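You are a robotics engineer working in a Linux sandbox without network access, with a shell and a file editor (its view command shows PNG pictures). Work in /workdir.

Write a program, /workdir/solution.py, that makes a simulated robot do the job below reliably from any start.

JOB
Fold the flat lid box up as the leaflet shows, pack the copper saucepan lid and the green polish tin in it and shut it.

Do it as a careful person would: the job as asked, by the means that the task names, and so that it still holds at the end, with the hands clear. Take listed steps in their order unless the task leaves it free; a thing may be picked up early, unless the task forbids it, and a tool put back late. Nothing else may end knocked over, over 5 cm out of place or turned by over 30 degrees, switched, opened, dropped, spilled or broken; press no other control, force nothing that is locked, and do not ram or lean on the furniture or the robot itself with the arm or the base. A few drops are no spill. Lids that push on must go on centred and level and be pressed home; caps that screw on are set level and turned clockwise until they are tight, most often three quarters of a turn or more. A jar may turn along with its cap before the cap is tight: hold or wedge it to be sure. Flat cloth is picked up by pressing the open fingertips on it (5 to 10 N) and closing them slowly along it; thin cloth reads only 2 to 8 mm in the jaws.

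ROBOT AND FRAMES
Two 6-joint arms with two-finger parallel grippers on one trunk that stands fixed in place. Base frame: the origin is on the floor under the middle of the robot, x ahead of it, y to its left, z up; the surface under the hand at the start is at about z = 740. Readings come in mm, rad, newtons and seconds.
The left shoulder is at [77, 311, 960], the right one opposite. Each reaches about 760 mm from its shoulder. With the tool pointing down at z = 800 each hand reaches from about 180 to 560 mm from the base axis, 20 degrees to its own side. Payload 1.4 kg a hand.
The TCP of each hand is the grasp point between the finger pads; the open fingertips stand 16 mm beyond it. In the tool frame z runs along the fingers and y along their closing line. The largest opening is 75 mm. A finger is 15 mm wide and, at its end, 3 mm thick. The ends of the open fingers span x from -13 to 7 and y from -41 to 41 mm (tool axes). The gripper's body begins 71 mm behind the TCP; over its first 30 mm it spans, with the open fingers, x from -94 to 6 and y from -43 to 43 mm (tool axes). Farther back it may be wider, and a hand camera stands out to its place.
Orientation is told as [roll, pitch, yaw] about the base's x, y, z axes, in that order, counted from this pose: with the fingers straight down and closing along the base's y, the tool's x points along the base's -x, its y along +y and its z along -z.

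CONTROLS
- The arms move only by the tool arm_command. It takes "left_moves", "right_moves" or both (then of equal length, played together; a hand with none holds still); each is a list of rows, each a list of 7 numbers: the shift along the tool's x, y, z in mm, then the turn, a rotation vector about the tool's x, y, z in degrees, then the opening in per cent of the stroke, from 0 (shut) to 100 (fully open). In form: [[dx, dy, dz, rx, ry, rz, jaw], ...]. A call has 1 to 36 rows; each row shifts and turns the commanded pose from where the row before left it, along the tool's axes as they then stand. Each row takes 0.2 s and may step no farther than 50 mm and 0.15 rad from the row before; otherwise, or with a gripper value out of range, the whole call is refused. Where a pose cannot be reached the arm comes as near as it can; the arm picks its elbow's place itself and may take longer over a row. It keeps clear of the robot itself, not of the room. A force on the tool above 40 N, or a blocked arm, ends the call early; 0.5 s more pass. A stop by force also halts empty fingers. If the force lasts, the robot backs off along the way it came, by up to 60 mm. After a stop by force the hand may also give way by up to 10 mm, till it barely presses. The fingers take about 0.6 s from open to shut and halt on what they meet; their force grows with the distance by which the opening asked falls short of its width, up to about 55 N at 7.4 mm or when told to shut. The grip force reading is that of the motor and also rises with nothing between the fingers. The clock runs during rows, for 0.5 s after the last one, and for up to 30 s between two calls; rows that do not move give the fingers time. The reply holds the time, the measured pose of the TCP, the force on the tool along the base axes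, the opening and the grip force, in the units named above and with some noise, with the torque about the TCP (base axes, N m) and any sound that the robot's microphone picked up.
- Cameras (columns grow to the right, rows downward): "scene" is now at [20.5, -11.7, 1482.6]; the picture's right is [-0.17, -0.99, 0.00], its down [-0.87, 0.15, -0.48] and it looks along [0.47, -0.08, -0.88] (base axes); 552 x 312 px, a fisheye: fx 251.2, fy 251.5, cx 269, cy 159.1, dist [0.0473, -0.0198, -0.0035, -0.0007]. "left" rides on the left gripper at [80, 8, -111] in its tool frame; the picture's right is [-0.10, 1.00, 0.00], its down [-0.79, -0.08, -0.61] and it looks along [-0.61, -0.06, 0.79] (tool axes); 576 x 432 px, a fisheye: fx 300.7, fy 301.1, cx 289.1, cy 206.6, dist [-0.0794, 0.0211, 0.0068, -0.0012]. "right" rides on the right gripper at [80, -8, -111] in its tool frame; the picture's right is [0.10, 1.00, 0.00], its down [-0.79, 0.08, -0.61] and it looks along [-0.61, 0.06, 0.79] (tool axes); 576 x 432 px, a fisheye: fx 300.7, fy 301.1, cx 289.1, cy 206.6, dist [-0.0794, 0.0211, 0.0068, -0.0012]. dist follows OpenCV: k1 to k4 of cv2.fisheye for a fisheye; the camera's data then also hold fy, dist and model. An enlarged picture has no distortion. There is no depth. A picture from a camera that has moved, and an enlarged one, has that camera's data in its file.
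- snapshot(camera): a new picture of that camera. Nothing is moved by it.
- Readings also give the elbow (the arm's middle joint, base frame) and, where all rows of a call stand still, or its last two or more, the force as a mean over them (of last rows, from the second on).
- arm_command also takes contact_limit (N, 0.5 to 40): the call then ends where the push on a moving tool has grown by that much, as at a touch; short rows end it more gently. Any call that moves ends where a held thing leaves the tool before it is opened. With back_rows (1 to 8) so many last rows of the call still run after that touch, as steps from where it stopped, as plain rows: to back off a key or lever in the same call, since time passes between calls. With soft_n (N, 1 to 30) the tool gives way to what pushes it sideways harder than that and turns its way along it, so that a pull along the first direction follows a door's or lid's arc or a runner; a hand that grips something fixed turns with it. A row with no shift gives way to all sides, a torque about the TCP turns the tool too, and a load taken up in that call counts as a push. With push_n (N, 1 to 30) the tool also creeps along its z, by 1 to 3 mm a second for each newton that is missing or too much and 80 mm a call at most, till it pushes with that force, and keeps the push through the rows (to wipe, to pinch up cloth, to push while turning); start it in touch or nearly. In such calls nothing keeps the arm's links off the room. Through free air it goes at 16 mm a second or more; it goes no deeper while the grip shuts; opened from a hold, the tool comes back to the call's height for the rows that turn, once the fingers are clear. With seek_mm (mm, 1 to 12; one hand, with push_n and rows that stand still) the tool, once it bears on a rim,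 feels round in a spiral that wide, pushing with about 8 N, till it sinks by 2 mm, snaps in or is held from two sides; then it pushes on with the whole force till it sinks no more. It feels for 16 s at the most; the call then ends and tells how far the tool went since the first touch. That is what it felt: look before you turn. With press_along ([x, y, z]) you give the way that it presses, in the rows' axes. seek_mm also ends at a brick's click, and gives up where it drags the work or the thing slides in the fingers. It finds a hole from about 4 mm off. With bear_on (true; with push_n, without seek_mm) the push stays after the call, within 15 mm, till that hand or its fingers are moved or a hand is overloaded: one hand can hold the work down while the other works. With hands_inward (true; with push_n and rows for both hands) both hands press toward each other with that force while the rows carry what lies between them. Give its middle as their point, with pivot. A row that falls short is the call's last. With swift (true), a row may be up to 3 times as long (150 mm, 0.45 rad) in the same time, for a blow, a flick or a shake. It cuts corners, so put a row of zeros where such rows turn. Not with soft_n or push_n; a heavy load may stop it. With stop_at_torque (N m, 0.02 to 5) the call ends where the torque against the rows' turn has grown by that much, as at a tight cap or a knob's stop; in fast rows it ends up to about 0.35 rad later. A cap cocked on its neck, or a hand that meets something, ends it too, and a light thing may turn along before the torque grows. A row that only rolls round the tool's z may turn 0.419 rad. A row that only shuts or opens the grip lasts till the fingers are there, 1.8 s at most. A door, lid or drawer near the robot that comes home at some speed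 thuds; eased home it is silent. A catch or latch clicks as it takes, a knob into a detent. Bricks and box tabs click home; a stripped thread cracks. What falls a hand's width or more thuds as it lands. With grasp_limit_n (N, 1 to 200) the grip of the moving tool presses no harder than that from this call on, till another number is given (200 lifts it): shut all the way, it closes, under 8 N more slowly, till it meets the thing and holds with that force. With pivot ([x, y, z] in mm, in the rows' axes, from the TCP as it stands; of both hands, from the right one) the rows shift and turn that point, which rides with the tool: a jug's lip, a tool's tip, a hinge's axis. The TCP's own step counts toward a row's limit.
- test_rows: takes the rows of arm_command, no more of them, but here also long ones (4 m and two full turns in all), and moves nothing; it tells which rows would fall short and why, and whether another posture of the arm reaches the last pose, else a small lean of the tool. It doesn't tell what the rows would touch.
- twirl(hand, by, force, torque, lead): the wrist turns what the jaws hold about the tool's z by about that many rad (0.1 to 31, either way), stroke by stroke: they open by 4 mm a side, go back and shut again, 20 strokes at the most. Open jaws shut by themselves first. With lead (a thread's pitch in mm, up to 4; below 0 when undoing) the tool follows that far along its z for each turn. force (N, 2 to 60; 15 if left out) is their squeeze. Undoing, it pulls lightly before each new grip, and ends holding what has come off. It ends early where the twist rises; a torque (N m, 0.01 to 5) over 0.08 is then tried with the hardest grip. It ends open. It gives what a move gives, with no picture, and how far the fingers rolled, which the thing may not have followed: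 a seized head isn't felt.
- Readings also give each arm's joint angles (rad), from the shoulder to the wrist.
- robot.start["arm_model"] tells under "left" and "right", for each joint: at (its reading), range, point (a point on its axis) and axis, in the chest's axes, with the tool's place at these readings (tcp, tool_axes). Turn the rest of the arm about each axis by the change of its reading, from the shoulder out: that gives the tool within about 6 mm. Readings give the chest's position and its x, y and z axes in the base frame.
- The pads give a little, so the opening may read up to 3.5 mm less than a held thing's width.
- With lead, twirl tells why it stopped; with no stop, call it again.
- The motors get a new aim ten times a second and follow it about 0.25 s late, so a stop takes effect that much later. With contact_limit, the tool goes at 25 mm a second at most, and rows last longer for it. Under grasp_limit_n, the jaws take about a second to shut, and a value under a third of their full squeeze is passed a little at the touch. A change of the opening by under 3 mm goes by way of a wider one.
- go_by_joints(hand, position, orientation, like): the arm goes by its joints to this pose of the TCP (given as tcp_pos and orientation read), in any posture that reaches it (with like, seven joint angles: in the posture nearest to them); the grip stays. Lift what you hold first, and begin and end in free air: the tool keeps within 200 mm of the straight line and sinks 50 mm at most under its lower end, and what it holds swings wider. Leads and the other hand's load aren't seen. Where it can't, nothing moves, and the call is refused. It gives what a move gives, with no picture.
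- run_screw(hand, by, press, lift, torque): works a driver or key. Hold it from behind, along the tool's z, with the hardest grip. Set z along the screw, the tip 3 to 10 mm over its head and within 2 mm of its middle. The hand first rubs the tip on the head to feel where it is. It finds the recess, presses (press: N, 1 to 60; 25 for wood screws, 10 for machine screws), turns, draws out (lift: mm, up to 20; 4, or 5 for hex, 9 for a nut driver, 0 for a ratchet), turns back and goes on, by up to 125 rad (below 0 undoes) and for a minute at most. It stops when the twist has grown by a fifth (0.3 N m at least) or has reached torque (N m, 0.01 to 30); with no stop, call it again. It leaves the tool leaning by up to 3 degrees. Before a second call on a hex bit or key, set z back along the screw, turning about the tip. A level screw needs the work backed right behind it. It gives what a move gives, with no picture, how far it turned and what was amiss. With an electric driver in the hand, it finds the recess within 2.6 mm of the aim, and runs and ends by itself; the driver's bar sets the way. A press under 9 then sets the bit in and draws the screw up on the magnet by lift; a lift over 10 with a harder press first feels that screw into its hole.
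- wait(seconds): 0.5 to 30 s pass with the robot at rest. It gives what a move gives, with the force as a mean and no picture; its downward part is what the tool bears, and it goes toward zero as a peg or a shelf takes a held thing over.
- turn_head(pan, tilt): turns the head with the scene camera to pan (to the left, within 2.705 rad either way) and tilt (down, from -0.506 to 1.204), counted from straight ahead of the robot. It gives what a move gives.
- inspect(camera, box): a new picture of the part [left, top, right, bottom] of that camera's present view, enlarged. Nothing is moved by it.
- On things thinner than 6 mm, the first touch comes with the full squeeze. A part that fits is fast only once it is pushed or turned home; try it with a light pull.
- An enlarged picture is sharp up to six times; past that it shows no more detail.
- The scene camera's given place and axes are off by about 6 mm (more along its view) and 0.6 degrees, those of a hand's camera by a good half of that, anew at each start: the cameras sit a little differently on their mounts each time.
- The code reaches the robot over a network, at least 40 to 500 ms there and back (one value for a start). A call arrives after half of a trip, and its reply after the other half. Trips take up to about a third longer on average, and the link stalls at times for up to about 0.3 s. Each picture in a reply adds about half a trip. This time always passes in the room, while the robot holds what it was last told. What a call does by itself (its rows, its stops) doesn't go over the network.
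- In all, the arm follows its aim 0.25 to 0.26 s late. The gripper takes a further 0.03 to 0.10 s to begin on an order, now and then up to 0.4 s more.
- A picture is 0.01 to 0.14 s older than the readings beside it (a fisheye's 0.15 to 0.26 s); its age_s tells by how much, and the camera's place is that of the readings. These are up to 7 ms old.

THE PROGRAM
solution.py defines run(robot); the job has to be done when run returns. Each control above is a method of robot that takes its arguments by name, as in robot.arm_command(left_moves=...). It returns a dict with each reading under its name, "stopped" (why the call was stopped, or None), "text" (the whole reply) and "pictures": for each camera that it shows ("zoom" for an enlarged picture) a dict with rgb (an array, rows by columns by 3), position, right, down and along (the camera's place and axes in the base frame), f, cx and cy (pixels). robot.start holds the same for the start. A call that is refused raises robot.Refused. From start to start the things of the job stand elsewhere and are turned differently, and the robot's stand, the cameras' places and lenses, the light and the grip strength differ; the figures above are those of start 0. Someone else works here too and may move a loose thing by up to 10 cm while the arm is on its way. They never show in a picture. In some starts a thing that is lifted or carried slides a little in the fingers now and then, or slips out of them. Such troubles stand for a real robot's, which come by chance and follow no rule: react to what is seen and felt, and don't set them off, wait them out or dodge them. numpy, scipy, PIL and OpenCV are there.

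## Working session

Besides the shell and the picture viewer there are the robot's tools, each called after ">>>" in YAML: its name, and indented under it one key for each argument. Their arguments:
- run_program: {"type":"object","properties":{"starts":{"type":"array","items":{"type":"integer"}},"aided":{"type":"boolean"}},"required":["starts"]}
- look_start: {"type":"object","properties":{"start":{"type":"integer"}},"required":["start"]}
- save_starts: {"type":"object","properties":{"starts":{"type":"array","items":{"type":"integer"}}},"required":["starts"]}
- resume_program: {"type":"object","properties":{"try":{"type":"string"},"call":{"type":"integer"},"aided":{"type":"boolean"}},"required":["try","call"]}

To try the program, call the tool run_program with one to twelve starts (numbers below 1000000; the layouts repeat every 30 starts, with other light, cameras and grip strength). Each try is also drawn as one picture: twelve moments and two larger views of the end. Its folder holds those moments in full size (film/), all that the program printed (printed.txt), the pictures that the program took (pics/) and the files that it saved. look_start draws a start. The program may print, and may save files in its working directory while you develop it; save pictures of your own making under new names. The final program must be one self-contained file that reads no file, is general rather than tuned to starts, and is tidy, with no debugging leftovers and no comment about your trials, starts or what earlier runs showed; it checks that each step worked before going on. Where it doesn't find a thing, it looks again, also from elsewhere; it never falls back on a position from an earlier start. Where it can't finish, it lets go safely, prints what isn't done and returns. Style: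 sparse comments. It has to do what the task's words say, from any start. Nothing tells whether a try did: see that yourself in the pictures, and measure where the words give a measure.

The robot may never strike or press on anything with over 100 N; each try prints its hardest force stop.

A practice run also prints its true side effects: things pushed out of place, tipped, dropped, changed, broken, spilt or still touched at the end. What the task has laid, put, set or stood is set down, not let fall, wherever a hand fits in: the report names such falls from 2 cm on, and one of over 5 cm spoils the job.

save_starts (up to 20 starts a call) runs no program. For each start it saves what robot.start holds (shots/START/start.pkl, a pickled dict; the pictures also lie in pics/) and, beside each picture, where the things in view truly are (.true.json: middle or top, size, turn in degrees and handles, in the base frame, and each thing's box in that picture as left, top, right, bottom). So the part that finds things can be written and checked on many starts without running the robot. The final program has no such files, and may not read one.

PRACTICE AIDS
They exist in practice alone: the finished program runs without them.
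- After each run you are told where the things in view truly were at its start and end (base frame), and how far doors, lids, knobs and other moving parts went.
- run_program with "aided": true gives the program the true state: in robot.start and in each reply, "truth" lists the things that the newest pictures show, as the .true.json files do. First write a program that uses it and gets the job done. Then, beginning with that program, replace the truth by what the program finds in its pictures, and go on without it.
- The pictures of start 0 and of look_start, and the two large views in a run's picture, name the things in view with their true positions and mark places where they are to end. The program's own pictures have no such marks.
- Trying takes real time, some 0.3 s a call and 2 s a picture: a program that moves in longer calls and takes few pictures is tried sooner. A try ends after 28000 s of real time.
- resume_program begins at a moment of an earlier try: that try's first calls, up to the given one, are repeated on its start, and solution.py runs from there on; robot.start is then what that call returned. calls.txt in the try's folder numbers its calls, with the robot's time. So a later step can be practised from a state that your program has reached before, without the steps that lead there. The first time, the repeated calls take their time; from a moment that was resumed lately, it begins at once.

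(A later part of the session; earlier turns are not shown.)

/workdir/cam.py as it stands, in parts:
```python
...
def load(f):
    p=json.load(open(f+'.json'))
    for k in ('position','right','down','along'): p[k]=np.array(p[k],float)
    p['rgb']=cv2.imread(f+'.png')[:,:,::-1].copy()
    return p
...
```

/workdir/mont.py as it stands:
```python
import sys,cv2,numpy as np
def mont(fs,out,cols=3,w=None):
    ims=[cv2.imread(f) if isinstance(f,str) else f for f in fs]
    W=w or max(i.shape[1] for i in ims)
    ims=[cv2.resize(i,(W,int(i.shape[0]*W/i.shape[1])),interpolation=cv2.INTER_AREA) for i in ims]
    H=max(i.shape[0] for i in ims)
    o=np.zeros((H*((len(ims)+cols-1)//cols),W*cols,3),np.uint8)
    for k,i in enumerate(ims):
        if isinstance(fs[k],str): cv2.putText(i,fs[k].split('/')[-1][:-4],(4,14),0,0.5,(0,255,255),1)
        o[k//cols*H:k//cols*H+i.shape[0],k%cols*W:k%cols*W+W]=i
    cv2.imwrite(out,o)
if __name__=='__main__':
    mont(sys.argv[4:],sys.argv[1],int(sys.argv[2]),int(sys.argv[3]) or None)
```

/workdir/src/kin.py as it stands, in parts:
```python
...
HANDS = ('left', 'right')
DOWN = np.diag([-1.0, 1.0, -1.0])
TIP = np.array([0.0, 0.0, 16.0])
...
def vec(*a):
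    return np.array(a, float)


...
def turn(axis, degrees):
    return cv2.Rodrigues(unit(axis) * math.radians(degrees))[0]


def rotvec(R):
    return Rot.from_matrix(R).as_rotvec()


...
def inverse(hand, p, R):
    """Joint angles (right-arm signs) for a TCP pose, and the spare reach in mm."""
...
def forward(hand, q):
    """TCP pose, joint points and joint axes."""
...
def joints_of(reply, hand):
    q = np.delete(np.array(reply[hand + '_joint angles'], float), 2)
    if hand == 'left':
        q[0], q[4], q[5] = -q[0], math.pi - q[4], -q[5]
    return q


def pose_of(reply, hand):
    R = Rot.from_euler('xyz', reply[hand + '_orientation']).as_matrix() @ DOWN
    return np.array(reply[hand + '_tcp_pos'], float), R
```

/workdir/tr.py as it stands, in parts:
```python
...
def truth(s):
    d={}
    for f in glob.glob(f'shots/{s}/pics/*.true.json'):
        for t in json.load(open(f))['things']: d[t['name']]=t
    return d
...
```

```bash
cd /workdir; d=$(ls -d runs/* | tail -1); ls $d; cat $d/printed.txt
```

```text
calls.txt
film
film.png
log.pkl
pics
printed.txt
solution.py
1 left cmd [250. 450. 950.] err [-4.3  0.4  1.5] [0.4 0.1 0.2] F [-3.9, -3.4, -1.2] None 
2 right cmd [360. -30. 800.] err [ 0.4 -0.1  2.6] [ 0.2  0.2 -0.4] F [-5.4, -5.3, 1.5] None 
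3 right cmd [360. -30. 800.] err [0.4 0.  2.6] [ 0.2  0.2 -0.4] F [-5.3, -3.8, 0.4] [-4.66, -3.98, 0.75] 
4 right cmd [360. -30. 800.] err [0.4 0.1 2.6] [ 0.2  0.2 -0.4] F [-3.2, -3.5, 0.5] [-3.91, -3.73, 0.67] 
5 right cmd [360. -30. 800.] err [0.5 0.1 2.5] [ 0.2  0.2 -0.4] F [-4.4, -3.2, 0.6] [-4.12, -3.18, 1.04] 
6 right cmd [360. -30. 780.] err [ 0.4 -0.2  2.8] [ 0.3  0.1 -0.4] F [-0.4, 0.1, 2.1] [-0.35, -0.06, 1.89] 
7 right cmd [360. -30. 775.] err [ 0.6 -0.5  2.1] [ 0.1  0.3 -0.4] F [-2.3, -2.9, 1.0] [-3.56, -2.84, 1.68] 
8 right cmd [360. -30. 770.] err [0.7 0.4 1.7] [ 0.3  0.1 -0.4] F [-1.4, 0.1, 1.5] [-0.83, -0.27, 2.03] 
9 right cmd [360. -30. 767.] err [0.  0.4 2.5] [ 0.3  0.1 -0.3] F [-0.8, -0.3, 0.7] [-0.09, 0.07, 1.83] 
10 right cmd [360. -30. 764.] err [-0.2 -0.5  2.7] [ 0.1  0.3 -0.3] F [-4.2, -2.6, 1.2] [-3.61, -3.08, 1.64] 
11 right cmd [360. -30. 761.] err [ 0.3 -0.2  2.9] [ 0.1  0.3 -0.4] F [-3.9, -3.1, 1.2] [-4.4, -3.52, 1.93] 
12 right cmd [360. -30. 758.] err [0.3 0.1 3. ] [ 0.3  0.1 -0.3] F [-1.3, 0.9, 1.4] [-1.19, -0.79, 2.13] 
13 right cmd [360. -30. 755.] err [ 0.6 -0.1  4.2] [ 0.3  0.1 -0.4] F [3.9, 4.1, 4.2] [3.31, 4.34, 6.33] 
14 right cmd [360. -30. 752.] err [ 0.5 -0.7  6.6] [ 0.3  0.1 -0.4] F [2.3, 3.5, 9.3] [2.23, 2.87, 9.69] 
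15 right cmd [360. -30. 749.] err [ 0.1 -0.3  8.7] [ 0.2  0.2 -0.3] F [-2.8, -2.2, 15.7] [-3.18, -2.55, 14.56] 
16 right cmd [360. -30. 746.] err [-0.2 -0.4 11.2] [ 0.1  0.3 -0.3] F [-1.1, -1.0, 18.0] [-1.87, -1.28, 18.84] 
17 right cmd [360. -30. 746.] err [-0.2 -0.4 11.2] [ 0.1  0.3 -0.3] F [-2.5, -1.3, 18.2] [-1.98, -1.39, 18.34] 
18 right cmd [360. -30. 746.] err [-0.2 -0.4 11.2] [ 0.1  0.3 -0.3] F [-2.1, -1.0, 18.1] [-1.53, -1.07, 18.08] 
19 right cmd [360. -30. 746.] err [-0.2 -0.4 11.2] [ 0.1  0.3 -0.3] F [-1.5, -1.2, 18.7] [-1.33, -1.09, 18.5] 
20 right cmd [360. -30. 749.] err [-0.2  0.5  8.8] [ 0.1  0.3 -0.2] F [-2.5, -2.1, 14.7] [-2.6, -2.79, 14.23] 
21 right cmd [360. -30. 752.] err [-0.1  0.6  6.3] [ 0.1  0.3 -0.2] F [1.3, 1.8, 12.1] [1.82, 1.94, 11.76] 
22 right cmd [360. -30. 755.] err [0.2 0.1 3.9] [ 0.3  0.1 -0.3] F [-2.1, -2.5, 6.4] [-0.35, -0.46, 7.02] 
23 right cmd [360. -30. 758.] err [0.4 0.  1.5] [ 0.3  0.1 -0.3] F [3.1, 2.3, 5.0] [3.2, 3.24, 4.25] 
24 right cmd [360. -30. 761.] err [ 0.1  0.3 -0.8] [ 0.3  0.1 -0.3] F [-1.1, -1.8, -0.1] [-0.81, -1.15, -0.28] 
25 right cmd [360. -30. 764.] err [-0.5  0.1 -2. ] [ 0.1  0.3 -0.3] F [1.2, 1.1, -2.8] [1.59, 1.48, -2.9] 
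26 right cmd [360. -30. 770.] err [-1.2 -0.1 -1.8] [ 0.1  0.3 -0.2] F [0.0, 0.1, -2.3] [0.5, 0.79, -3.36] 
27 right cmd [360. -30. 800.] err [-1.4 -0.5 -0.6] [ 0.1  0.1 -0.1] F [4.2, 3.9, -0.5] [2.17, 1.67, -2.4] 
28 right cmd [360. -29. 800.] err [-1.5 -1.5 -0.6] [ 0.2  0.1 -0.1] F [3.5, 2.3, -0.9] None 
29 right cmd [360. -28. 800.] err [-0.2 -0.6  0.6] [ 0.3 -0.1 -0. ] F [-2.1, -3.3, -0.7] None 
30 right cmd [360. -27. 800.] err [-0.1 -0.7  0.5] [ 0.4 -0.2  0.1] F [-4.7, -4.0, 1.1] None 
31 right cmd [360. -26. 800.] err [-0.3  0.4  1. ] [ 0.4 -0.2  0.2] F [1.7, 1.8, 0.9] None 
32 right cmd [360. -25. 800.] err [0.  0.8 1.1] [ 0.4 -0.2  0.3] F [-4.5, -5.9, 0.7] None 
33 right cmd [360. -24. 800.] err [ 0.1 -0.1  1.2] [ 0.4 -0.2  0.4] F [-3.8, -3.8, 0.5] None 
34 right cmd [360. -22. 800.] err [-0.2  0.6  0.9] [ 0.5 -0.3  0.4] F [-3.9, -4.0, 1.2] None 
35 right cmd [360. -20. 800.] err [0.2 0.1 2.2] [ 0.5 -0.3  0.4] F [-5.0, -4.8, 0.1] None 
36 right cmd [360. -21. 800.] err [-0.6  0.4  1.7] [ 0.3 -0.1  0.4] F [1.8, 2.1, 0.0] None 
37 right cmd [360. -22. 800.] err [-0.8  1.   1.3] [ 0.3 -0.1  0.4] F [1.4, 1.5, 0.7] None 
38 right cmd [360. -23. 800.] err [-2.2  0.1 -0.1] [0.2 0.1 0.3] F [3.6, 2.3, -1.5] None 
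39 right cmd [360. -24. 800.] err [-1.2  0.4 -0.1] [0.2 0.1 0.2] F [2.2, 3.5, 0.0] None 
40 right cmd [360. -25. 800.] err [-2.2  0.3 -0.7] [0.  0.2 0.1] F [4.3, 4.0, -0.5] None 
41 right cmd [360. -26. 800.] err [-2.1  0.  -0.7] [ 0.1  0.3 -0. ] F [4.8, 5.0, -1.1] None 
42 right cmd [360. -28. 800.] err [-2.1  0.1 -0.8] [-0.   0.2 -0. ] F [4.2, 4.0, -0.6] None 
43 right cmd [360. -30. 800.] err [-1.8  0.3 -0.3] [-0.   0.2 -0. ] F [3.5, 4.5, -1.6] None 
44 right cmd [360. -30. 740.] err [-1.2  1.3 36.2] [ 0.1  0.2 -0. ] F [-0.2, 0.8, -2.2] None stopped in row 2 (right hand): the force on the tool changed by as much as was asked; the commanded pose now lies on the row's line, as far along as the tool got
time: 45.8
left_tcp_pos: [246.0, 451.4, 951.9]
left_orientation: [0.007, 0.0, 0.005]
left_ft_force: [0.2, -0.1, 0.5]
left_moment: [0.0, 0.0, 0.05]
left_opening: 0.0
left_gripper_force: 38.6
left_joint angles: [-0.578, 0.017, 0.0, 1.922, 1.201, 1.578, -0.574]
left_elbow: [80.1, 313.1, 1224.0]
right_tcp_pos: [358.8, -28.7, 776.2]
right_orientation: [0.004, 0.002, 0.698]
right_ft_force: [-0.2, 0.8, -2.2]
right_moment: [0.01, 0.0, 0.02]
right_opening: 0.0
right_gripper_force: 39.1
right_joint angles: [0.733, 0.873, 0.0, 1.403, 0.867, 1.567, 0.033]
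right_elbow: [224.8, -151.2, 1130.1]
right joints allow a turn about the tool's z of: [2.094, -2.094]
chest position: [-0.2, -0.1, 960.2]
chest axes: [[1.0, 0.0, 0.0], [0.0, 1.0, 0.0], [0.0, 0.0, 1.0]]
head pan, tilt: [-0.154, 1.133]
stopped in row 2 (right hand): the force on the tool changed by as much as was asked; the commanded pose now lies on the row's line, as far along as the tool got
45 right cmd [358.8 -28.7 776.2] err [0.1 0.  0.1] [ 0.1  0.2 -0. ] F [0.2, 0.8, -1.7] [0.26, 0.51, -2.17] 
46 right cmd [358.8 -28.7 816.2] err [0.8 1.7 0.4] [0.2 0.1 0.1] F [0.4, -0.1, -2.5] [0.18, 0.18, -2.1] 
real time 42.900595903396606 calls 46
```

```bash
cd /workdir; cat > src/mot.py <<'E'


def tool(yaw, lean=0.0, toward=0.0):
    """Tool axes: fingers down, the body side at `yaw`, the hand leaning `lean` degrees to the bearing `toward`."""
    return turn(turn(Z, toward) @ Y, lean) @ turn(Z, yaw) @ DOWN


class Stopped(Exception):
    pass


class Arms:
    """Keeps the commanded poses and turns fingertip way points into rows."""

    def __init__(self, robot):
        self.robot = robot
        self.now = robot.wait(seconds=0.5)
        self.cmd = {h: self.tip(h) for h in HANDS}
        self.jaw = {h: min(100.0, self.now[h + '_opening'] / 0.75) for h in HANDS}

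    def tip(self, hand):
        p, R = pose_of(self.now, hand)
        return p + R @ TIP, R

    def play(self, speed=150.0, settle=0, **ways):
        """Each way is a list of (tip, axes, jaw); the ways of both hands are played point for point."""
        options = {k: ways.pop(k) for k in list(ways) if k not in HANDS}
        track = {h: [(*self.cmd[h], self.jaw[h])] for h in ways}
        for i in range(max(map(len, ways.values()))):
            legs, n = {}, 1
            for h, way in ways.items():
                p0, R0, j0 = track[h][-1]
                p, R, j = way[min(i, len(way) - 1)]
                legs[h] = p0, R0, j0, p - p0, rotvec(R0.T @ R), j - j0
                n = max(n, np.linalg.norm(p - p0) / min(45, 0.2 * speed), np.linalg.norm(legs[h][4]) / 0.14, abs(j - j0) / 35)
            n = math.ceil(n - 1e-6)
            for h, (p0, R0, j0, dp, dr, dj) in legs.items():
                track[h] += [(p0 + dp * k / n, R0 @ cv2.Rodrigues(dr * k / n)[0], j0 + dj * k / n) for k in range(1, n + 1)]
        for t in track.values():
            t += [t[-1]] * settle
        count = len(t) - 1
        for first in range(0, count, 36):
            last = min(first + 36, count)
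            rows = {h + '_moves': [self.row(t[k], t[k + 1]) for k in range(first, last)] for h, t in track.items()}
            self.now = self.robot.arm_command(**rows, **options)
            for h, t in track.items():
                self.cmd[h], self.jaw[h] = t[last][:2], t[last][2]
            if self.now['stopped']:
                self.cmd.update({h: self.tip(h) for h in ways})
                raise Stopped(self.now['stopped'])

    @staticmethod
    def row(a, b):
        shift = a[1].T @ (b[0] - b[1] @ TIP - a[0] + a[1] @ TIP)
        return [float(x) for x in (*shift, *np.degrees(rotvec(a[1].T @ b[1])), min(100, max(0, b[2])))]
E
cat > src/dev.py <<'E'


import pickle, time as _time
np.set_printoptions(precision=1, suppress=True, linewidth=200)
_OUT = open('out.txt', 'w')
SHORT = {'left side': 'S-', 'right side': 'S+', 'left front ear': 'FE-', 'right front ear': 'FE+', 'left back ear': 'BE-', 'right back ear': 'BE+', 'front wall': 'FW', 'wall top': 'WT', 'inner wall': 'IW', 'back wall': 'BW', 'lid': 'LID', 'left lid wing': 'W-', 'right lid wing': 'W+', 'lid flap': 'FL'}


def say(*a):
    print(*a, file=_OUT, flush=True)


class Logged:
    def __init__(self, robot):
        self._r = robot; self.start = robot.start; self.Refused = robot.Refused; self.log = []; self.n = 0; self.t0 = _time.time()
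        self.truth = {}; self.take(robot.start)

    def take(self, r):
        self.fresh = {t['name']: t for t in r.get('truth') or []}
        self.truth.update(self.fresh)

    def __getattr__(self, name):
        def f(**kw):
            r = getattr(self._r, name)(**kw)
            self.n += 1
            self.take(r)
            self.log.append((name, kw, {k: v for k, v in r.items()}))
            if name in ('arm_command', 'go_by_joints', 'wait'):
                extra = r['text'].split('head pan, tilt')[-1].split('\n')[1:]
                extra += [f'{k}: {v}' for k, v in r.items() if 'sound' in k or 'heard' in k]
                if extra: say('   !', self.n, ' | '.join(extra)[:300])
            return r
        return f

    def angles(self):
        b = self.truth.get('flat lid box', {})
        return f"{b.get('centre')} y{b.get('yaw')} t{b.get('tilt')} " + ' '.join(f"{s}={self.fresh['flat lid box ' + n]['now']:.0f}" for n, s in SHORT.items() if abs(self.fresh.get('flat lid box ' + n, {}).get('now', 0)) > 0.5)

    def save(self):
        pickle.dump(self.log, open('log.pkl', 'wb'))
        say('real time', _time.time() - self.t0, 'calls', self.n)


def show(a, tag, *hands):
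    s = ''
    for h in hands:
        p, R = a.tip(h)
        s += f" {h[0]} err {p - a.cmd[h][0]} F {np.array(a.now[h + '_ft_force']).round()}"
    say(a.robot.n, tag, s, a.robot.angles())
E
cat > exp.py <<'E'


def run(robot):
    robot = Logged(robot)
    a = Arms(robot)
    b = robot.truth['flat lid box']
    Rb = turn(Z, b['yaw']); c = vec(*b['centre'][:2], 740)
    def W(u, v, w, R, j=0): return (c + Rb @ vec(u, v, w), Rb @ R, j)
    RL = tool(-50, 30, 110)
    RR = tool(0, 25, -120)
    try:
        a.play(left=[W(0, 70, 100, RL)], right=[W(167, -50, 100, RR)])
        a.play(left=[W(0, 70, 15, RL)], right=[W(167, -50, 15, RR)])
        a.play(40, left=[W(0, 70, -9, RL)], right=[W(167, -50, -1, RR)])
        robot.snapshot(camera='scene')
        show(a, 'down', *HANDS)
        for u in (163, 159, 155, 152):
            a.play(40, right=[W(u, -50, -1, RR)]); show(a, u, 'right')
        robot.snapshot(camera='right')
        for th, r in ((5, 46), (10, 46), (20, 46), (30, 46), (45, 46), (60, 44), (75, 42), (90, 40)):
            a.play(40, right=[W(106 + r * math.cos(math.radians(th)), -50, r * math.sin(math.radians(th)), RR)]); show(a, th, 'right')
            if th in (20, 45): robot.snapshot(camera='right')
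        robot.snapshot(camera='right')
        for th in (105, 120, 135, 150):
            a.play(80, right=[W(150, -50, 40, RR)], settle=2); show(a, 'free', 'right')
            a.play(80, right=[W(110, -50, 40, RR), W(106 + 40 * math.cos(math.radians(th)), -50, 40 * math.sin(math.radians(th)), RR)]); show(a, th, 'right')
        a.play(80, right=[W(110, -50, 40, RR), W(150, -50, 40, RR)], settle=2); show(a, 'free', 'right')
        for i in range(3):
            a.now = robot.wait(seconds=4); show(a, 'wait')
        robot.snapshot(camera='scene'); show(a, 'end')
    finally:
        robot.save()
E
cat > mk.sh <<'E'
cat src/kin.py src/dev.py src/mot.py exp.py > solution.py
E
cat > last.sh <<'E'
d=$(ls -d runs/* | tail -1); echo $d; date; cat $d/out.txt
fs=$(ls $d/pics/*.png | grep -v 000_); [ -n "$fs" ] && python3 mont.py pics/a.png ${1:-3} ${2:-0} $fs
E
sh mk.sh
```

```text
(no output)
```

>>> run_program:
  starts: [22]
  aided: true

```text
start 22: the program crashed; ended at 6 s after 4 calls; force stops 1, the hardest at 50 N; side effects: lid box is still touched; picture: runs/006_start22/film.png
truly, at the start (base frame, mm): flat lid box middle [360.0, 1.0, 741.0], turned 5.0 degrees; copper saucepan lid middle [578.0, 376.0, 755.0], turned 148.0 degrees; flat lid box inside top [360.0, 2.0, 743.0], turned 5.0 degrees; green polish tin middle [387.0, -323.0, 749.0], turned -176.0 degrees; flat lid box wall top middle [372.0, -144.0, 741.0], turned to -0.0 degrees (shut 90.0, open 0.0); flat lid box inner wall middle [375.0, -174.0, 741.0], turned to -0.0 degrees (shut 90.0, open 0.0); flat lid box front wall middle [370.0, -113.0, 741.0], turned to -0.0 degrees (shut 90.0, open 0.0); flat lid box left front ear middle [241.0, -122.0, 741.0], turned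 to -0.0 degrees (shut 90.0, open 0.0); flat lid box back wall middle [351.0, 115.0, 741.0], turned to -0.0 degrees (shut 90.0, open 0.0); flat lid box lid middle [342.0, 223.0, 741.0], turned to 0.0 degrees (shut 90.0, open 0.0); flat lid box right front ear middle [498.0, -101.0, 741.0], turned to -0.0 degrees (shut 90.0, open 0.0); flat lid box left back ear middle [222.0, 102.0, 741.0], turned to 0.0 degrees (shut 90.0, open 0.0); flat lid box left lid wing middle [224.0, 217.0, 741.0], turned to 0.0 degrees (shut 90.0, open 0.0); flat lid box left side middle [231.0, -10.0, 741.0], turned to -0.0 degrees (shut 90.0, open 0.0); flat lid box right back ear middle [480.0, 123.0, 741.0], turned to 0.0 degrees (shut 90.0, open 0.0); flat lid box right lid wing middle [460.0, 236.0, 741.0], turned to 0.0 degrees (shut 90.0, open 0.0)
truly, at the end (base frame, mm): flat lid box middle [360.0, -1.0, 741.0], turned 5.0 degrees; copper saucepan lid middle [578.0, 376.0, 755.0], turned 148.0 degrees; flat lid box inside top [360.0, 1.0, 743.0], turned 5.0 degrees; green polish tin middle [387.0, -323.0, 749.0], turned -176.0 degrees; flat lid box back wall middle [350.0, 113.0, 741.0], turned to 0.1 degrees (shut 90.0, open 0.0); flat lid box right front ear middle [498.0, -102.0, 742.0], turned to -0.0 degrees (shut 90.0, open 0.0); flat lid box right side middle [489.0, 10.0, 742.0], turned to 0.1 degrees (shut 90.0, open 0.0); flat lid box right back ear middle [479.0, 122.0, 742.0], turned to 0.4 degrees (shut 90.0, open 0.0); flat lid box left back ear middle [222.0, 101.0, 742.0], turned to 0.3 degrees (shut 90.0, open 0.0); flat lid box lid middle [342.0, 222.0, 742.0], turned to -0.0 degrees (shut 90.0, open 0.0); flat lid box left side middle [231.0, -11.0, 742.0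], turned to 0.3 degrees (shut 90.0, open 0.0); flat lid box front wall middle [369.0, -114.0, 742.0], turned to -0.0 degrees (shut 90.0, open 0.0); flat lid box right lid wing middle [459.0, 235.0, 742.0], turned to 0.0 degrees (shut 90.0, open 0.0); flat lid box left lid wing middle [223.0, 216.0, 742.0], turned to 0.0 degrees (shut 90.0, open 0.0); flat lid box wall top middle [372.0, -145.0, 742.0], turned to 0.0 degrees (shut 90.0, open 0.0); flat lid box inner wall middle [374.0, -175.0, 742.0], turned to -0.0 degrees (shut 90.0, open 0.0)
truly, parts that move: flat lid box wall top turns from 90 (shut) to 0 (open) degrees: -0 at the start, -0 to -0 on the way, 0 at the end; flat lid box inner wall turns from 90 (shut) to 0 (open) degrees: -0 at the start, -0 to -0 on the way, -0 at the end; flat lid box front wall turns from 90 (shut) to 0 (open) degrees: -0 at the start, -0 to -0 on the way, -0 at the end; flat lid box left front ear turns from 90 (shut) to 0 (open) degrees: -0 at the start, -0 to -0 on the way, -0 at the end; flat lid box back wall turns from 90 (shut) to 0 (open) degrees: -0 at the start, -0 to 0.1 on the way, 0.1 at the end; flat lid box lid turns from 90 (shut) to 0 (open) degrees: 0 at the start, 0 to 0 on the way, -0 at the end; flat lid box right front ear turns from 90 (shut) to 0 (open) degrees: -0 at the start, -0 to -0 on the way, -0 at the end; flat lid box left back ear turns from 90 (shut) to 0 (open) degrees: 0 at the start, 0 to 0.3 on the way, 0.3 at the end
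Traceback (most recent call last):
  File "solution.py", line 203, in run
    a.play(40, left=[W(0, 70, -9, RL)], right=[W(167, -50, -1, RR)])
    ~~~~~~^^^^^^^^^^^^^^^^^^^^^^^^^^^^^^^^^^^^^^^^^^^^^^^^^^^^^^^^^^
  File "solution.py", line 184, in play
    raise Stopped(self.now['stopped'])
<run_path>.Stopped: stopped in row 3 (left hand): the force on the tool passed its limit at 50 N (the readings are from after the stop); the commanded pose is now the measured one
```

```bash
cd /workdir; sh last.sh
```

```text
runs/006_start22
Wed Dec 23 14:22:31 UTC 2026
   ! 4 stops so far: 1, the hardest at 50 N | stopped in row 3 (left hand): the force on the tool passed its limit at 50 N (the readings are from after the stop); the commanded pose is now the measured one
real time 4.2427778244018555 calls 4
```

View /workdir/pics/a.png

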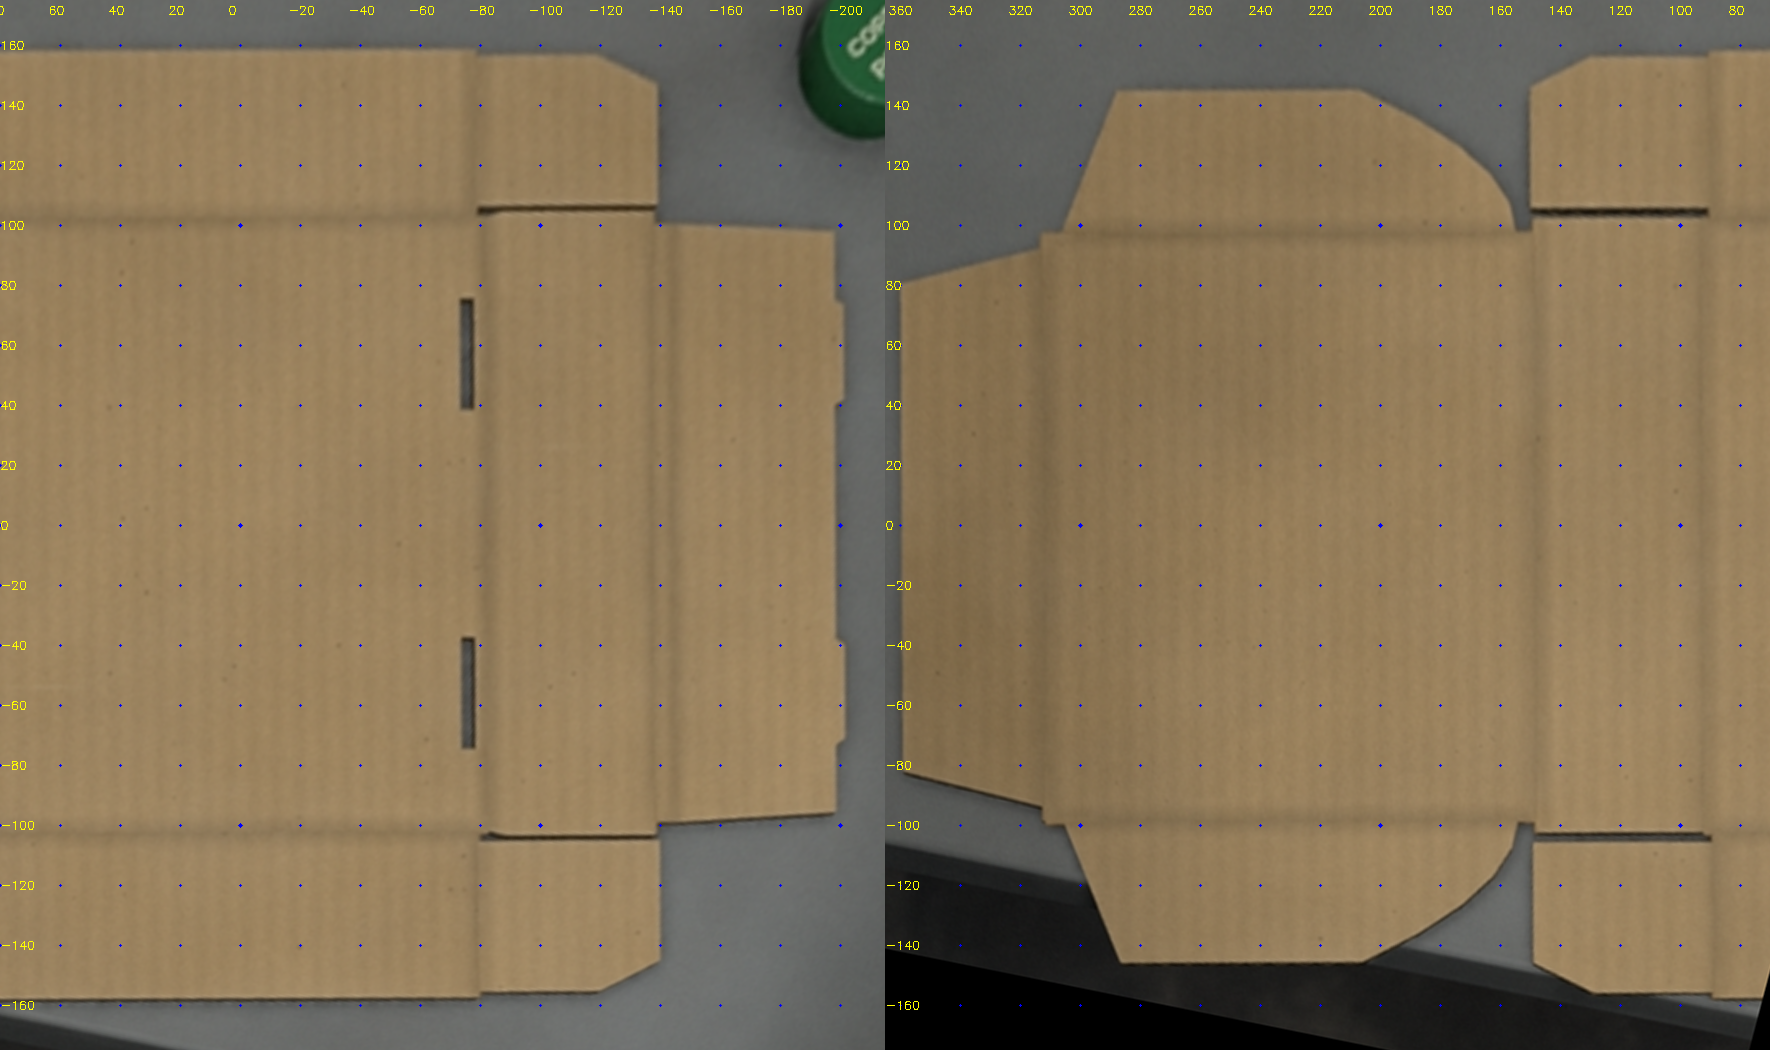

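```bash
cd /workdir; cat > last.sh <<'E'
d=$(ls -d runs/* | tail -1); echo $d; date; cat $d/out.txt; rm -f pics/a.png
fs=$(ls $d/pics/*.png | grep -v /000_); [ -n "$fs" ] && python3 mont.py pics/a.png ${1:-3} ${2:-0} $fs
E
cat > an1.py <<'E'
import sys; sys.path.insert(0,'src')
from kin import *
import pickle
np.set_printoptions(precision=2,suppress=True,linewidth=200)
def jac(h,q):
    p,R,pts,ax=forward(h,q)
    return np.vstack([np.cross(ax,(p-pts)/1000).T,ax.T])
log=pickle.load(open('runs/005_start22/log.pkl','rb'))
st=pickle.load(open('shots/22/start.pkl','rb'))
h='right'; p,R=pose_of(st,h); T=[];D=[]
for n,kw,r in log[:43]:
    for row in kw.get(h+'_moves',[]):
        p=p+R@row[:3]; R=R@Rot.from_rotvec(np.radians(row[3:6])).as_matrix()
    q=inverse(h,*pose_of(r,h))[0]; qc=inverse(h,p,R)[0]
    T.append(jac(h,q).T@np.r_[r[h+'_ft_force'],r[h+'_moment']]); D.append(q-qc)
T=np.array(T)[1:];D=np.array(D)[1:]
for j in range(6): print(j,np.polyfit(D[:,j],T[:,j],1),np.corrcoef(D[:,j],T[:,j])[0,1].round(2),T[:,j].min().round(2),T[:,j].max().round(2))
print(np.c_[T,D*1000][::3])
log=pickle.load(open('runs/006_start22/log.pkl','rb'))
for n,kw,r in log[1:]:
  for h in HANDS:
    p,R=pose_of(r,h); print(h,p+R@TIP,r[h+'_ft_force'],r[h+'_moment'],joints_of(r,h))
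E
python3 an1.py
```

```text
0 [-9.92  0.03] -0.09 -0.48 0.62
1 [295.51   1.01] 0.82 -6.86 1.01
2 [38.99 -0.45] 0.16 -3.11 2.27
3 [31.74  0.17] 0.36 -1.72 1.9
4 [ 4.18 -0.01] 0.04 -0.25 0.22
5 [8.44 0.01] 0.61 -0.12 0.09
[[ -0.17   0.63   2.27   1.9    0.07   0.01  -3.32  -3.47  -4.78   8.07  -5.     3.81]
 [  0.17   0.68   1.76   1.38  -0.1    0.08  -3.13  -2.51  -6.11   8.45  -5.     4.  ]
 [  0.36  -0.34   0.13   0.35  -0.16   0.09  -2.9   -2.47  -3.27   3.56  -4.93   4.23]
 [  0.08   0.53   1.6    1.27   0.     0.04  -3.36  -3.69  -5.56  11.08  -5.07   3.77]
 [  0.41  -4.39  -3.11  -0.57  -0.13   0.08  -4.46 -14.94  -1.17  14.94  -4.96   2.67]
 [  0.27  -6.52  -2.29   1.36  -0.09   0.04  -2.76 -23.    -5.86  30.69  -5.06   2.37]
 [  0.06  -5.09  -1.49   1.33  -0.06  -0.01  -1.06 -15.73  -9.07  26.63  -5.06   2.07]
 [ -0.17  -2.69  -2.29  -0.71   0.12   0.01  -2.93  -4.01   0.59   1.25  -4.93   2.2 ]
 [  0.01   0.85   0.36  -0.14  -0.     0.02  -0.57   1.72   5.19  -5.08  -5.06   2.56]
 [ -0.44   0.82   1.36   0.83   0.11  -0.03  -1.76  -8.17  11.51  -8.44  -2.83  -1.63]
 [ -0.48   0.82   2.25   1.72   0.22  -0.12   0.77  -6.76   6.46  -6.8   -2.75  -4.1 ]
 [ -0.01   1.01   2.25   1.63  -0.01  -0.05  -0.44 -11.83  10.82  -8.11  -2.63  -7.31]
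 [ -0.3   -0.06  -1.09  -1.04   0.11  -0.04   2.46  -6.05  11.59  -5.71  -4.    -2.41]
 [  0.15  -0.69  -2.13  -1.72  -0.1    0.05   1.6   -2.05   7.37  -2.47  -4.12   1.73]]
left [355.23  71.78 841.64] [-0.6, -1.0, 3.0] [0.11, 0.04, 0.07] [-0.54  0.24  2.1   0.34  1.85  0.17]
right [531.95 -35.07 842.88] [-11.6, -4.9, -0.5] [-0.01, -0.03, 0.01] [0.39 1.01 0.84 0.95 1.29 0.35]
left [355.63  70.44 757.76] [-0.7, -0.3, 2.3] [0.04, 0.04, 0.04] [-0.55  0.47  2.21  0.01  1.85  0.17]
right [530.42 -36.31 758.45] [0.5, -0.2, 1.8] [-0.03, 0.06, 0.0] [0.39 1.1  1.02 0.69 1.29 0.35]
left [353.77  67.24 752.65] [-2.2, 4.5, 10.5] [0.13, 0.15, 0.07] [-0.53  0.49  2.22 -0.02  1.9   0.17]
right [530.04 -36.22 745.03] [7.6, 2.8, -1.4] [0.04, -0.01, 0.01] [0.39 1.12 1.02 0.67 1.29 0.35]
```

```bash
cd /workdir; python3 -c "
import cv2
im=cv2.imread('runs/006_start22/film.png'); cv2.imwrite('pics/a.png',im[600:])"
```

```text
(no output)
```

View /workdir/pics/a.png

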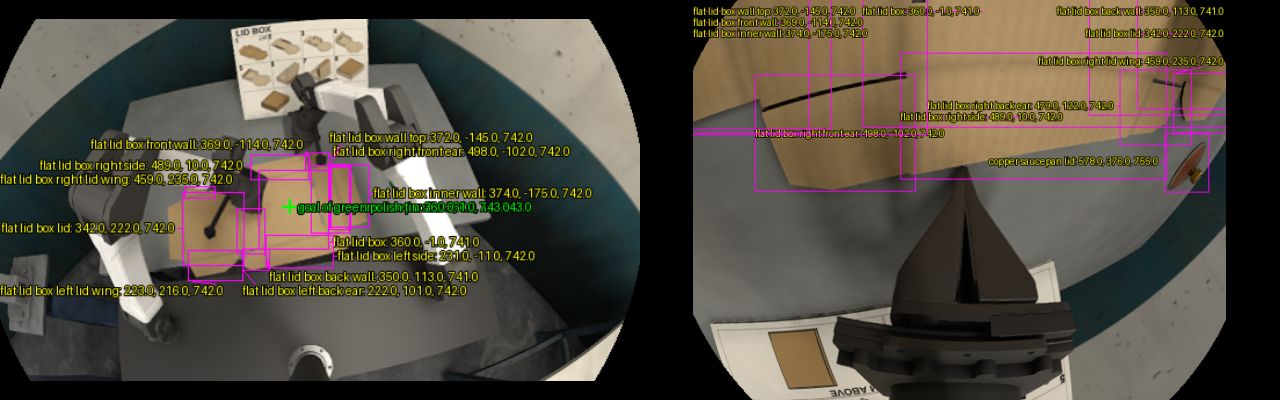

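```bash
cd /workdir; cat >> src/mot.py <<'E'

    def press(self, **newtons):
        """Lower the hands in small steps until each bears its force."""
        for _ in range(20):
            ways = {}
            for h, want in newtons.items():
                lack = want - self.now[h + '_ft_force'][2]
                if lack > 0.5:
                    ways[h] = [(self.cmd[h][0] - Z * min(3.0, 1 + lack / 3), self.cmd[h][1], self.jaw[h])]
            if not ways:
                return
            self.play(**ways)
E
python3 - <<'E'
s=open('exp.py').read()
s=s.replace("a.play(40, left=[W(0, 70, -9, RL)], right=[W(167, -50, -1, RR)])","a.press(left=18, right=5); z0=a.cmd['right'][0][2]-740; say(a.cmd['left'][0], z0)")
s=s.replace("W(u, -50, -1, RR)","W(u, -50, z0+1, RR)").replace("-50, r * math.sin","-50, z0+1+r * math.sin")
open('exp.py','w').write(s)
E
sh mk.sh
```

```text
(no output)
```

>>> run_program:
  starts: [22]
  aided: true

```text
start 22: the program ran to its end; ended at 50 s after 40 calls; force stops 0; side effects: lid box is still touched; lid box back is still touched; picture: runs/007_start22/film.png
truly, at the start (base frame, mm): flat lid box middle [360.0, 1.0, 741.0], turned 5.0 degrees; copper saucepan lid middle [578.0, 376.0, 755.0], turned 148.0 degrees; flat lid box inside top [360.0, 2.0, 743.0], turned 5.0 degrees; green polish tin middle [387.0, -323.0, 749.0], turned -176.0 degrees; flat lid box wall top middle [372.0, -144.0, 741.0], turned to -0.0 degrees (shut 90.0, open 0.0); flat lid box inner wall middle [375.0, -174.0, 741.0], turned to -0.0 degrees (shut 90.0, open 0.0); flat lid box front wall middle [370.0, -113.0, 741.0], turned to -0.0 degrees (shut 90.0, open 0.0); flat lid box left front ear middle [241.0, -122.0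, 741.0], turned to -0.0 degrees (shut 90.0, open 0.0); flat lid box back wall middle [351.0, 115.0, 741.0], turned to -0.0 degrees (shut 90.0, open 0.0); flat lid box lid middle [342.0, 223.0, 741.0], turned to 0.0 degrees (shut 90.0, open 0.0); flat lid box right front ear middle [498.0, -101.0, 741.0], turned to -0.0 degrees (shut 90.0, open 0.0); flat lid box left back ear middle [222.0, 102.0, 741.0], turned to 0.0 degrees (shut 90.0, open 0.0); flat lid box left lid wing middle [224.0, 217.0, 741.0], turned to 0.0 degrees (shut 90.0, open 0.0); flat lid box left side middle [231.0, -10.0, 741.0], turned to -0.0 degrees (shut 90.0, open 0.0); flat lid box right back ear middle [480.0, 123.0, 741.0], turned to 0.0 degrees (shut 90.0, open 0.0); flat lid box right lid wing middle [460.0, 236.0, 741.0], turned to 0.0 degrees (shut 90.0, open 0.0)
truly, at the end (base frame, mm): flat lid box middle [352.0, -6.0, 741.0], turned 1.0 degrees; copper saucepan lid middle [578.0, 376.0, 755.0], turned 148.0 degrees; flat lid box inside top [352.0, -4.0, 743.0], turned 1.0 degrees; green polish tin middle [387.0, -323.0, 749.0], turned -176.0 degrees; flat lid box back wall middle [350.0, 108.0, 741.0], turned to 0.1 degrees (shut 90.0, open 0.0); flat lid box right side middle [482.0, -3.0, 742.0], turned to 0.0 degrees (shut 90.0, open 0.0); flat lid box right front ear middle [484.0, -116.0, 742.0], turned to -0.0 degrees (shut 90.0, open 0.0); flat lid box right back ear middle [479.0, 109.0, 742.0], turned to 0.3 degrees (shut 90.0, open 0.0); flat lid box left back ear middle [221.0, 104.0, 742.0], turned to 0.3 degrees (shut 90.0, open 0.0); flat lid box lid middle [348.0, 217.0, 741.0], turned to -0.0 degrees (shut 90.0, open 0.0); flat lid box left side middle [223.0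, -9.0, 742.0], turned to 0.1 degrees (shut 90.0, open 0.0); flat lid box right lid wing middle [466.0, 223.0, 741.0], turned to 0.0 degrees (shut 90.0, open 0.0); flat lid box front wall middle [355.0, -120.0, 742.0], turned to -0.0 degrees (shut 90.0, open 0.0); flat lid box left lid wing middle [230.0, 218.0, 742.0], turned to 0.0 degrees (shut 90.0, open 0.0); flat lid box wall top middle [355.0, -151.0, 742.0], turned to -0.0 degrees (shut 90.0, open 0.0); flat lid box inner wall middle [356.0, -181.0, 742.0], turned to -0.0 degrees (shut 90.0, open 0.0)
truly, parts that move: flat lid box wall top turns from 90 (shut) to 0 (open) degrees: -0 at the start, -0 to -0 on the way, -0 at the end; flat lid box inner wall turns from 90 (shut) to 0 (open) degrees: -0 at the start, -0 to -0 on the way, -0 at the end; flat lid box front wall turns from 90 (shut) to 0 (open) degrees: -0 at the start, -0 to -0 on the way, -0 at the end; flat lid box left front ear turns from 90 (shut) to 0 (open) degrees: -0 at the start, -0 to -0 on the way, -0 at the end; flat lid box back wall turns from 90 (shut) to 0 (open) degrees: -0 at the start, -0 to 10.6 on the way, 0.1 at the end; flat lid box lid turns from 90 (shut) to 0 (open) degrees: 0 at the start, -0.1 to 0 on the way, -0 at the end; flat lid box right front ear turns from 90 (shut) to 0 (open) degrees: -0 at the start, -0 to -0 on the way, -0 at the end; flat lid box left back ear turns from 90 (shut) to 0 (open) degrees: 0 at the start, 0 to 10 on the way, 0.3 at the end
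```

```bash
cd /workdir; sh last.sh
```

```text
runs/007_start22
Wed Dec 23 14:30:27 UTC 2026
[353.9  70.7 746.1] -0.5000000000001137
11 down  l err [ 0.4 -1.4  5.4] F [-3.  6. 21.] r err [-1.  -0.7  3.2] F [6. 1. 5.] [360.0, 1.0, 741.0] y5.0 t0 
12 163  r err [ 2.7 -0.1  2.5] F [5. 0. 4.] [360.0, 1.0, 741.0] y5.0 t0 
13 159  r err [6.5 0.6 3.4] F [10.  1.  2.] [360.0, 0.0, 741.0] y5.0 t0 
14 155  r err [10.1  1.   3.3] F [9. 1. 1.] [360.0, 0.0, 741.0] y5.0 t0 
15 152  r err [12.7  1.4  3.7] F [ 9. -0.  1.] [360.0, 0.0, 741.0] y5.0 t0 
17 5  r err [10.5 -0.   0.9] F [-2. -2. -1.] [360.0, 0.0, 742.0] y5.0 t0 S+=1
18 10  r err [11.3  0.2  0.1] F [ 7.  1. -2.] [360.0, 0.0, 743.0] y4.0 t1 S+=2 BE-=1 BE+=1 BW=1
19 20  r err [12.5  0.2  0.2] F [ 9.  1. -3.] [360.0, 0.0, 746.0] y4.0 t3 S+=3 BE-=3 BE+=3 BW=3
21 30  r err [15.   0.9  1.1] F [10.  3. -3.] [360.0, 0.0, 750.0] y4.0 t6 S+=6 BE-=5 BE+=5 BW=6
22 45  r err [19.7 -0.1  0.3] F [11.  1. -2.] [358.0, -1.0, 754.0] y4.0 t8 S+=8 BE-=8 BE+=7 BW=8
24 60  r err [25.  -3.3  1. ] F [13.  1. -3.] [356.0, -3.0, 756.0] y2.0 t10 S+=9 BE-=10 BE+=9 BW=10
25 75  r err [31.5 -5.3  1.3] F [14. -1. -4.] [353.0, -4.0, 757.0] y1.0 t11 S+=11 BE-=10 BE+=10 BW=11
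26 90  r err [ 2.4 -1.2 -2.5] F [ 6.  2. -2.] [352.0, -6.0, 741.0] y1.0 t0 
28 free  r err [-0.5  2.1  1.7] F [-7. -3.  1.] [352.0, -6.0, 741.0] y1.0 t0 
29 105  r err [-2.9 -0.2 -2.6] F [ 7.  3. -3.] [352.0, -6.0, 741.0] y1.0 t0 
30 free  r err [1.5 0.8 0.8] F [-8. -2.  1.] [352.0, -6.0, 741.0] y1.0 t0 
31 120  r err [-2.  -0.3 -1.3] F [ 8.  2. -2.] [352.0, -6.0, 741.0] y1.0 t0 
32 free  r err [2.1 1.  0.7] F [-2.  1.  1.] [352.0, -6.0, 741.0] y1.0 t0 
33 135  r err [-1.2 -1.2 -2. ] F [ 6.  2. -3.] [352.0, -6.0, 741.0] y1.0 t0 
34 free  r err [ 1.3 -1.2  1.3] F [-7. -2.  1.] [352.0, -6.0, 741.0] y1.0 t0 
35 150  r err [-1.1 -0.3 -1.8] F [ 6.  2. -2.] [352.0, -6.0, 741.0] y1.0 t0 
36 free  r err [ 2.5 -0.1  0.2] F [-10.  -4.   2.] [352.0, -6.0, 741.0] y1.0 t0 
37 wait  [352.0, -6.0, 741.0] y1.0 t0 
38 wait  [352.0, -6.0, 741.0] y1.0 t0 
39 wait  [352.0, -6.0, 741.0] y1.0 t0 
40 end  [352.0, -6.0, 741.0] y1.0 t0 
real time 57.91849327087402 calls 40
```

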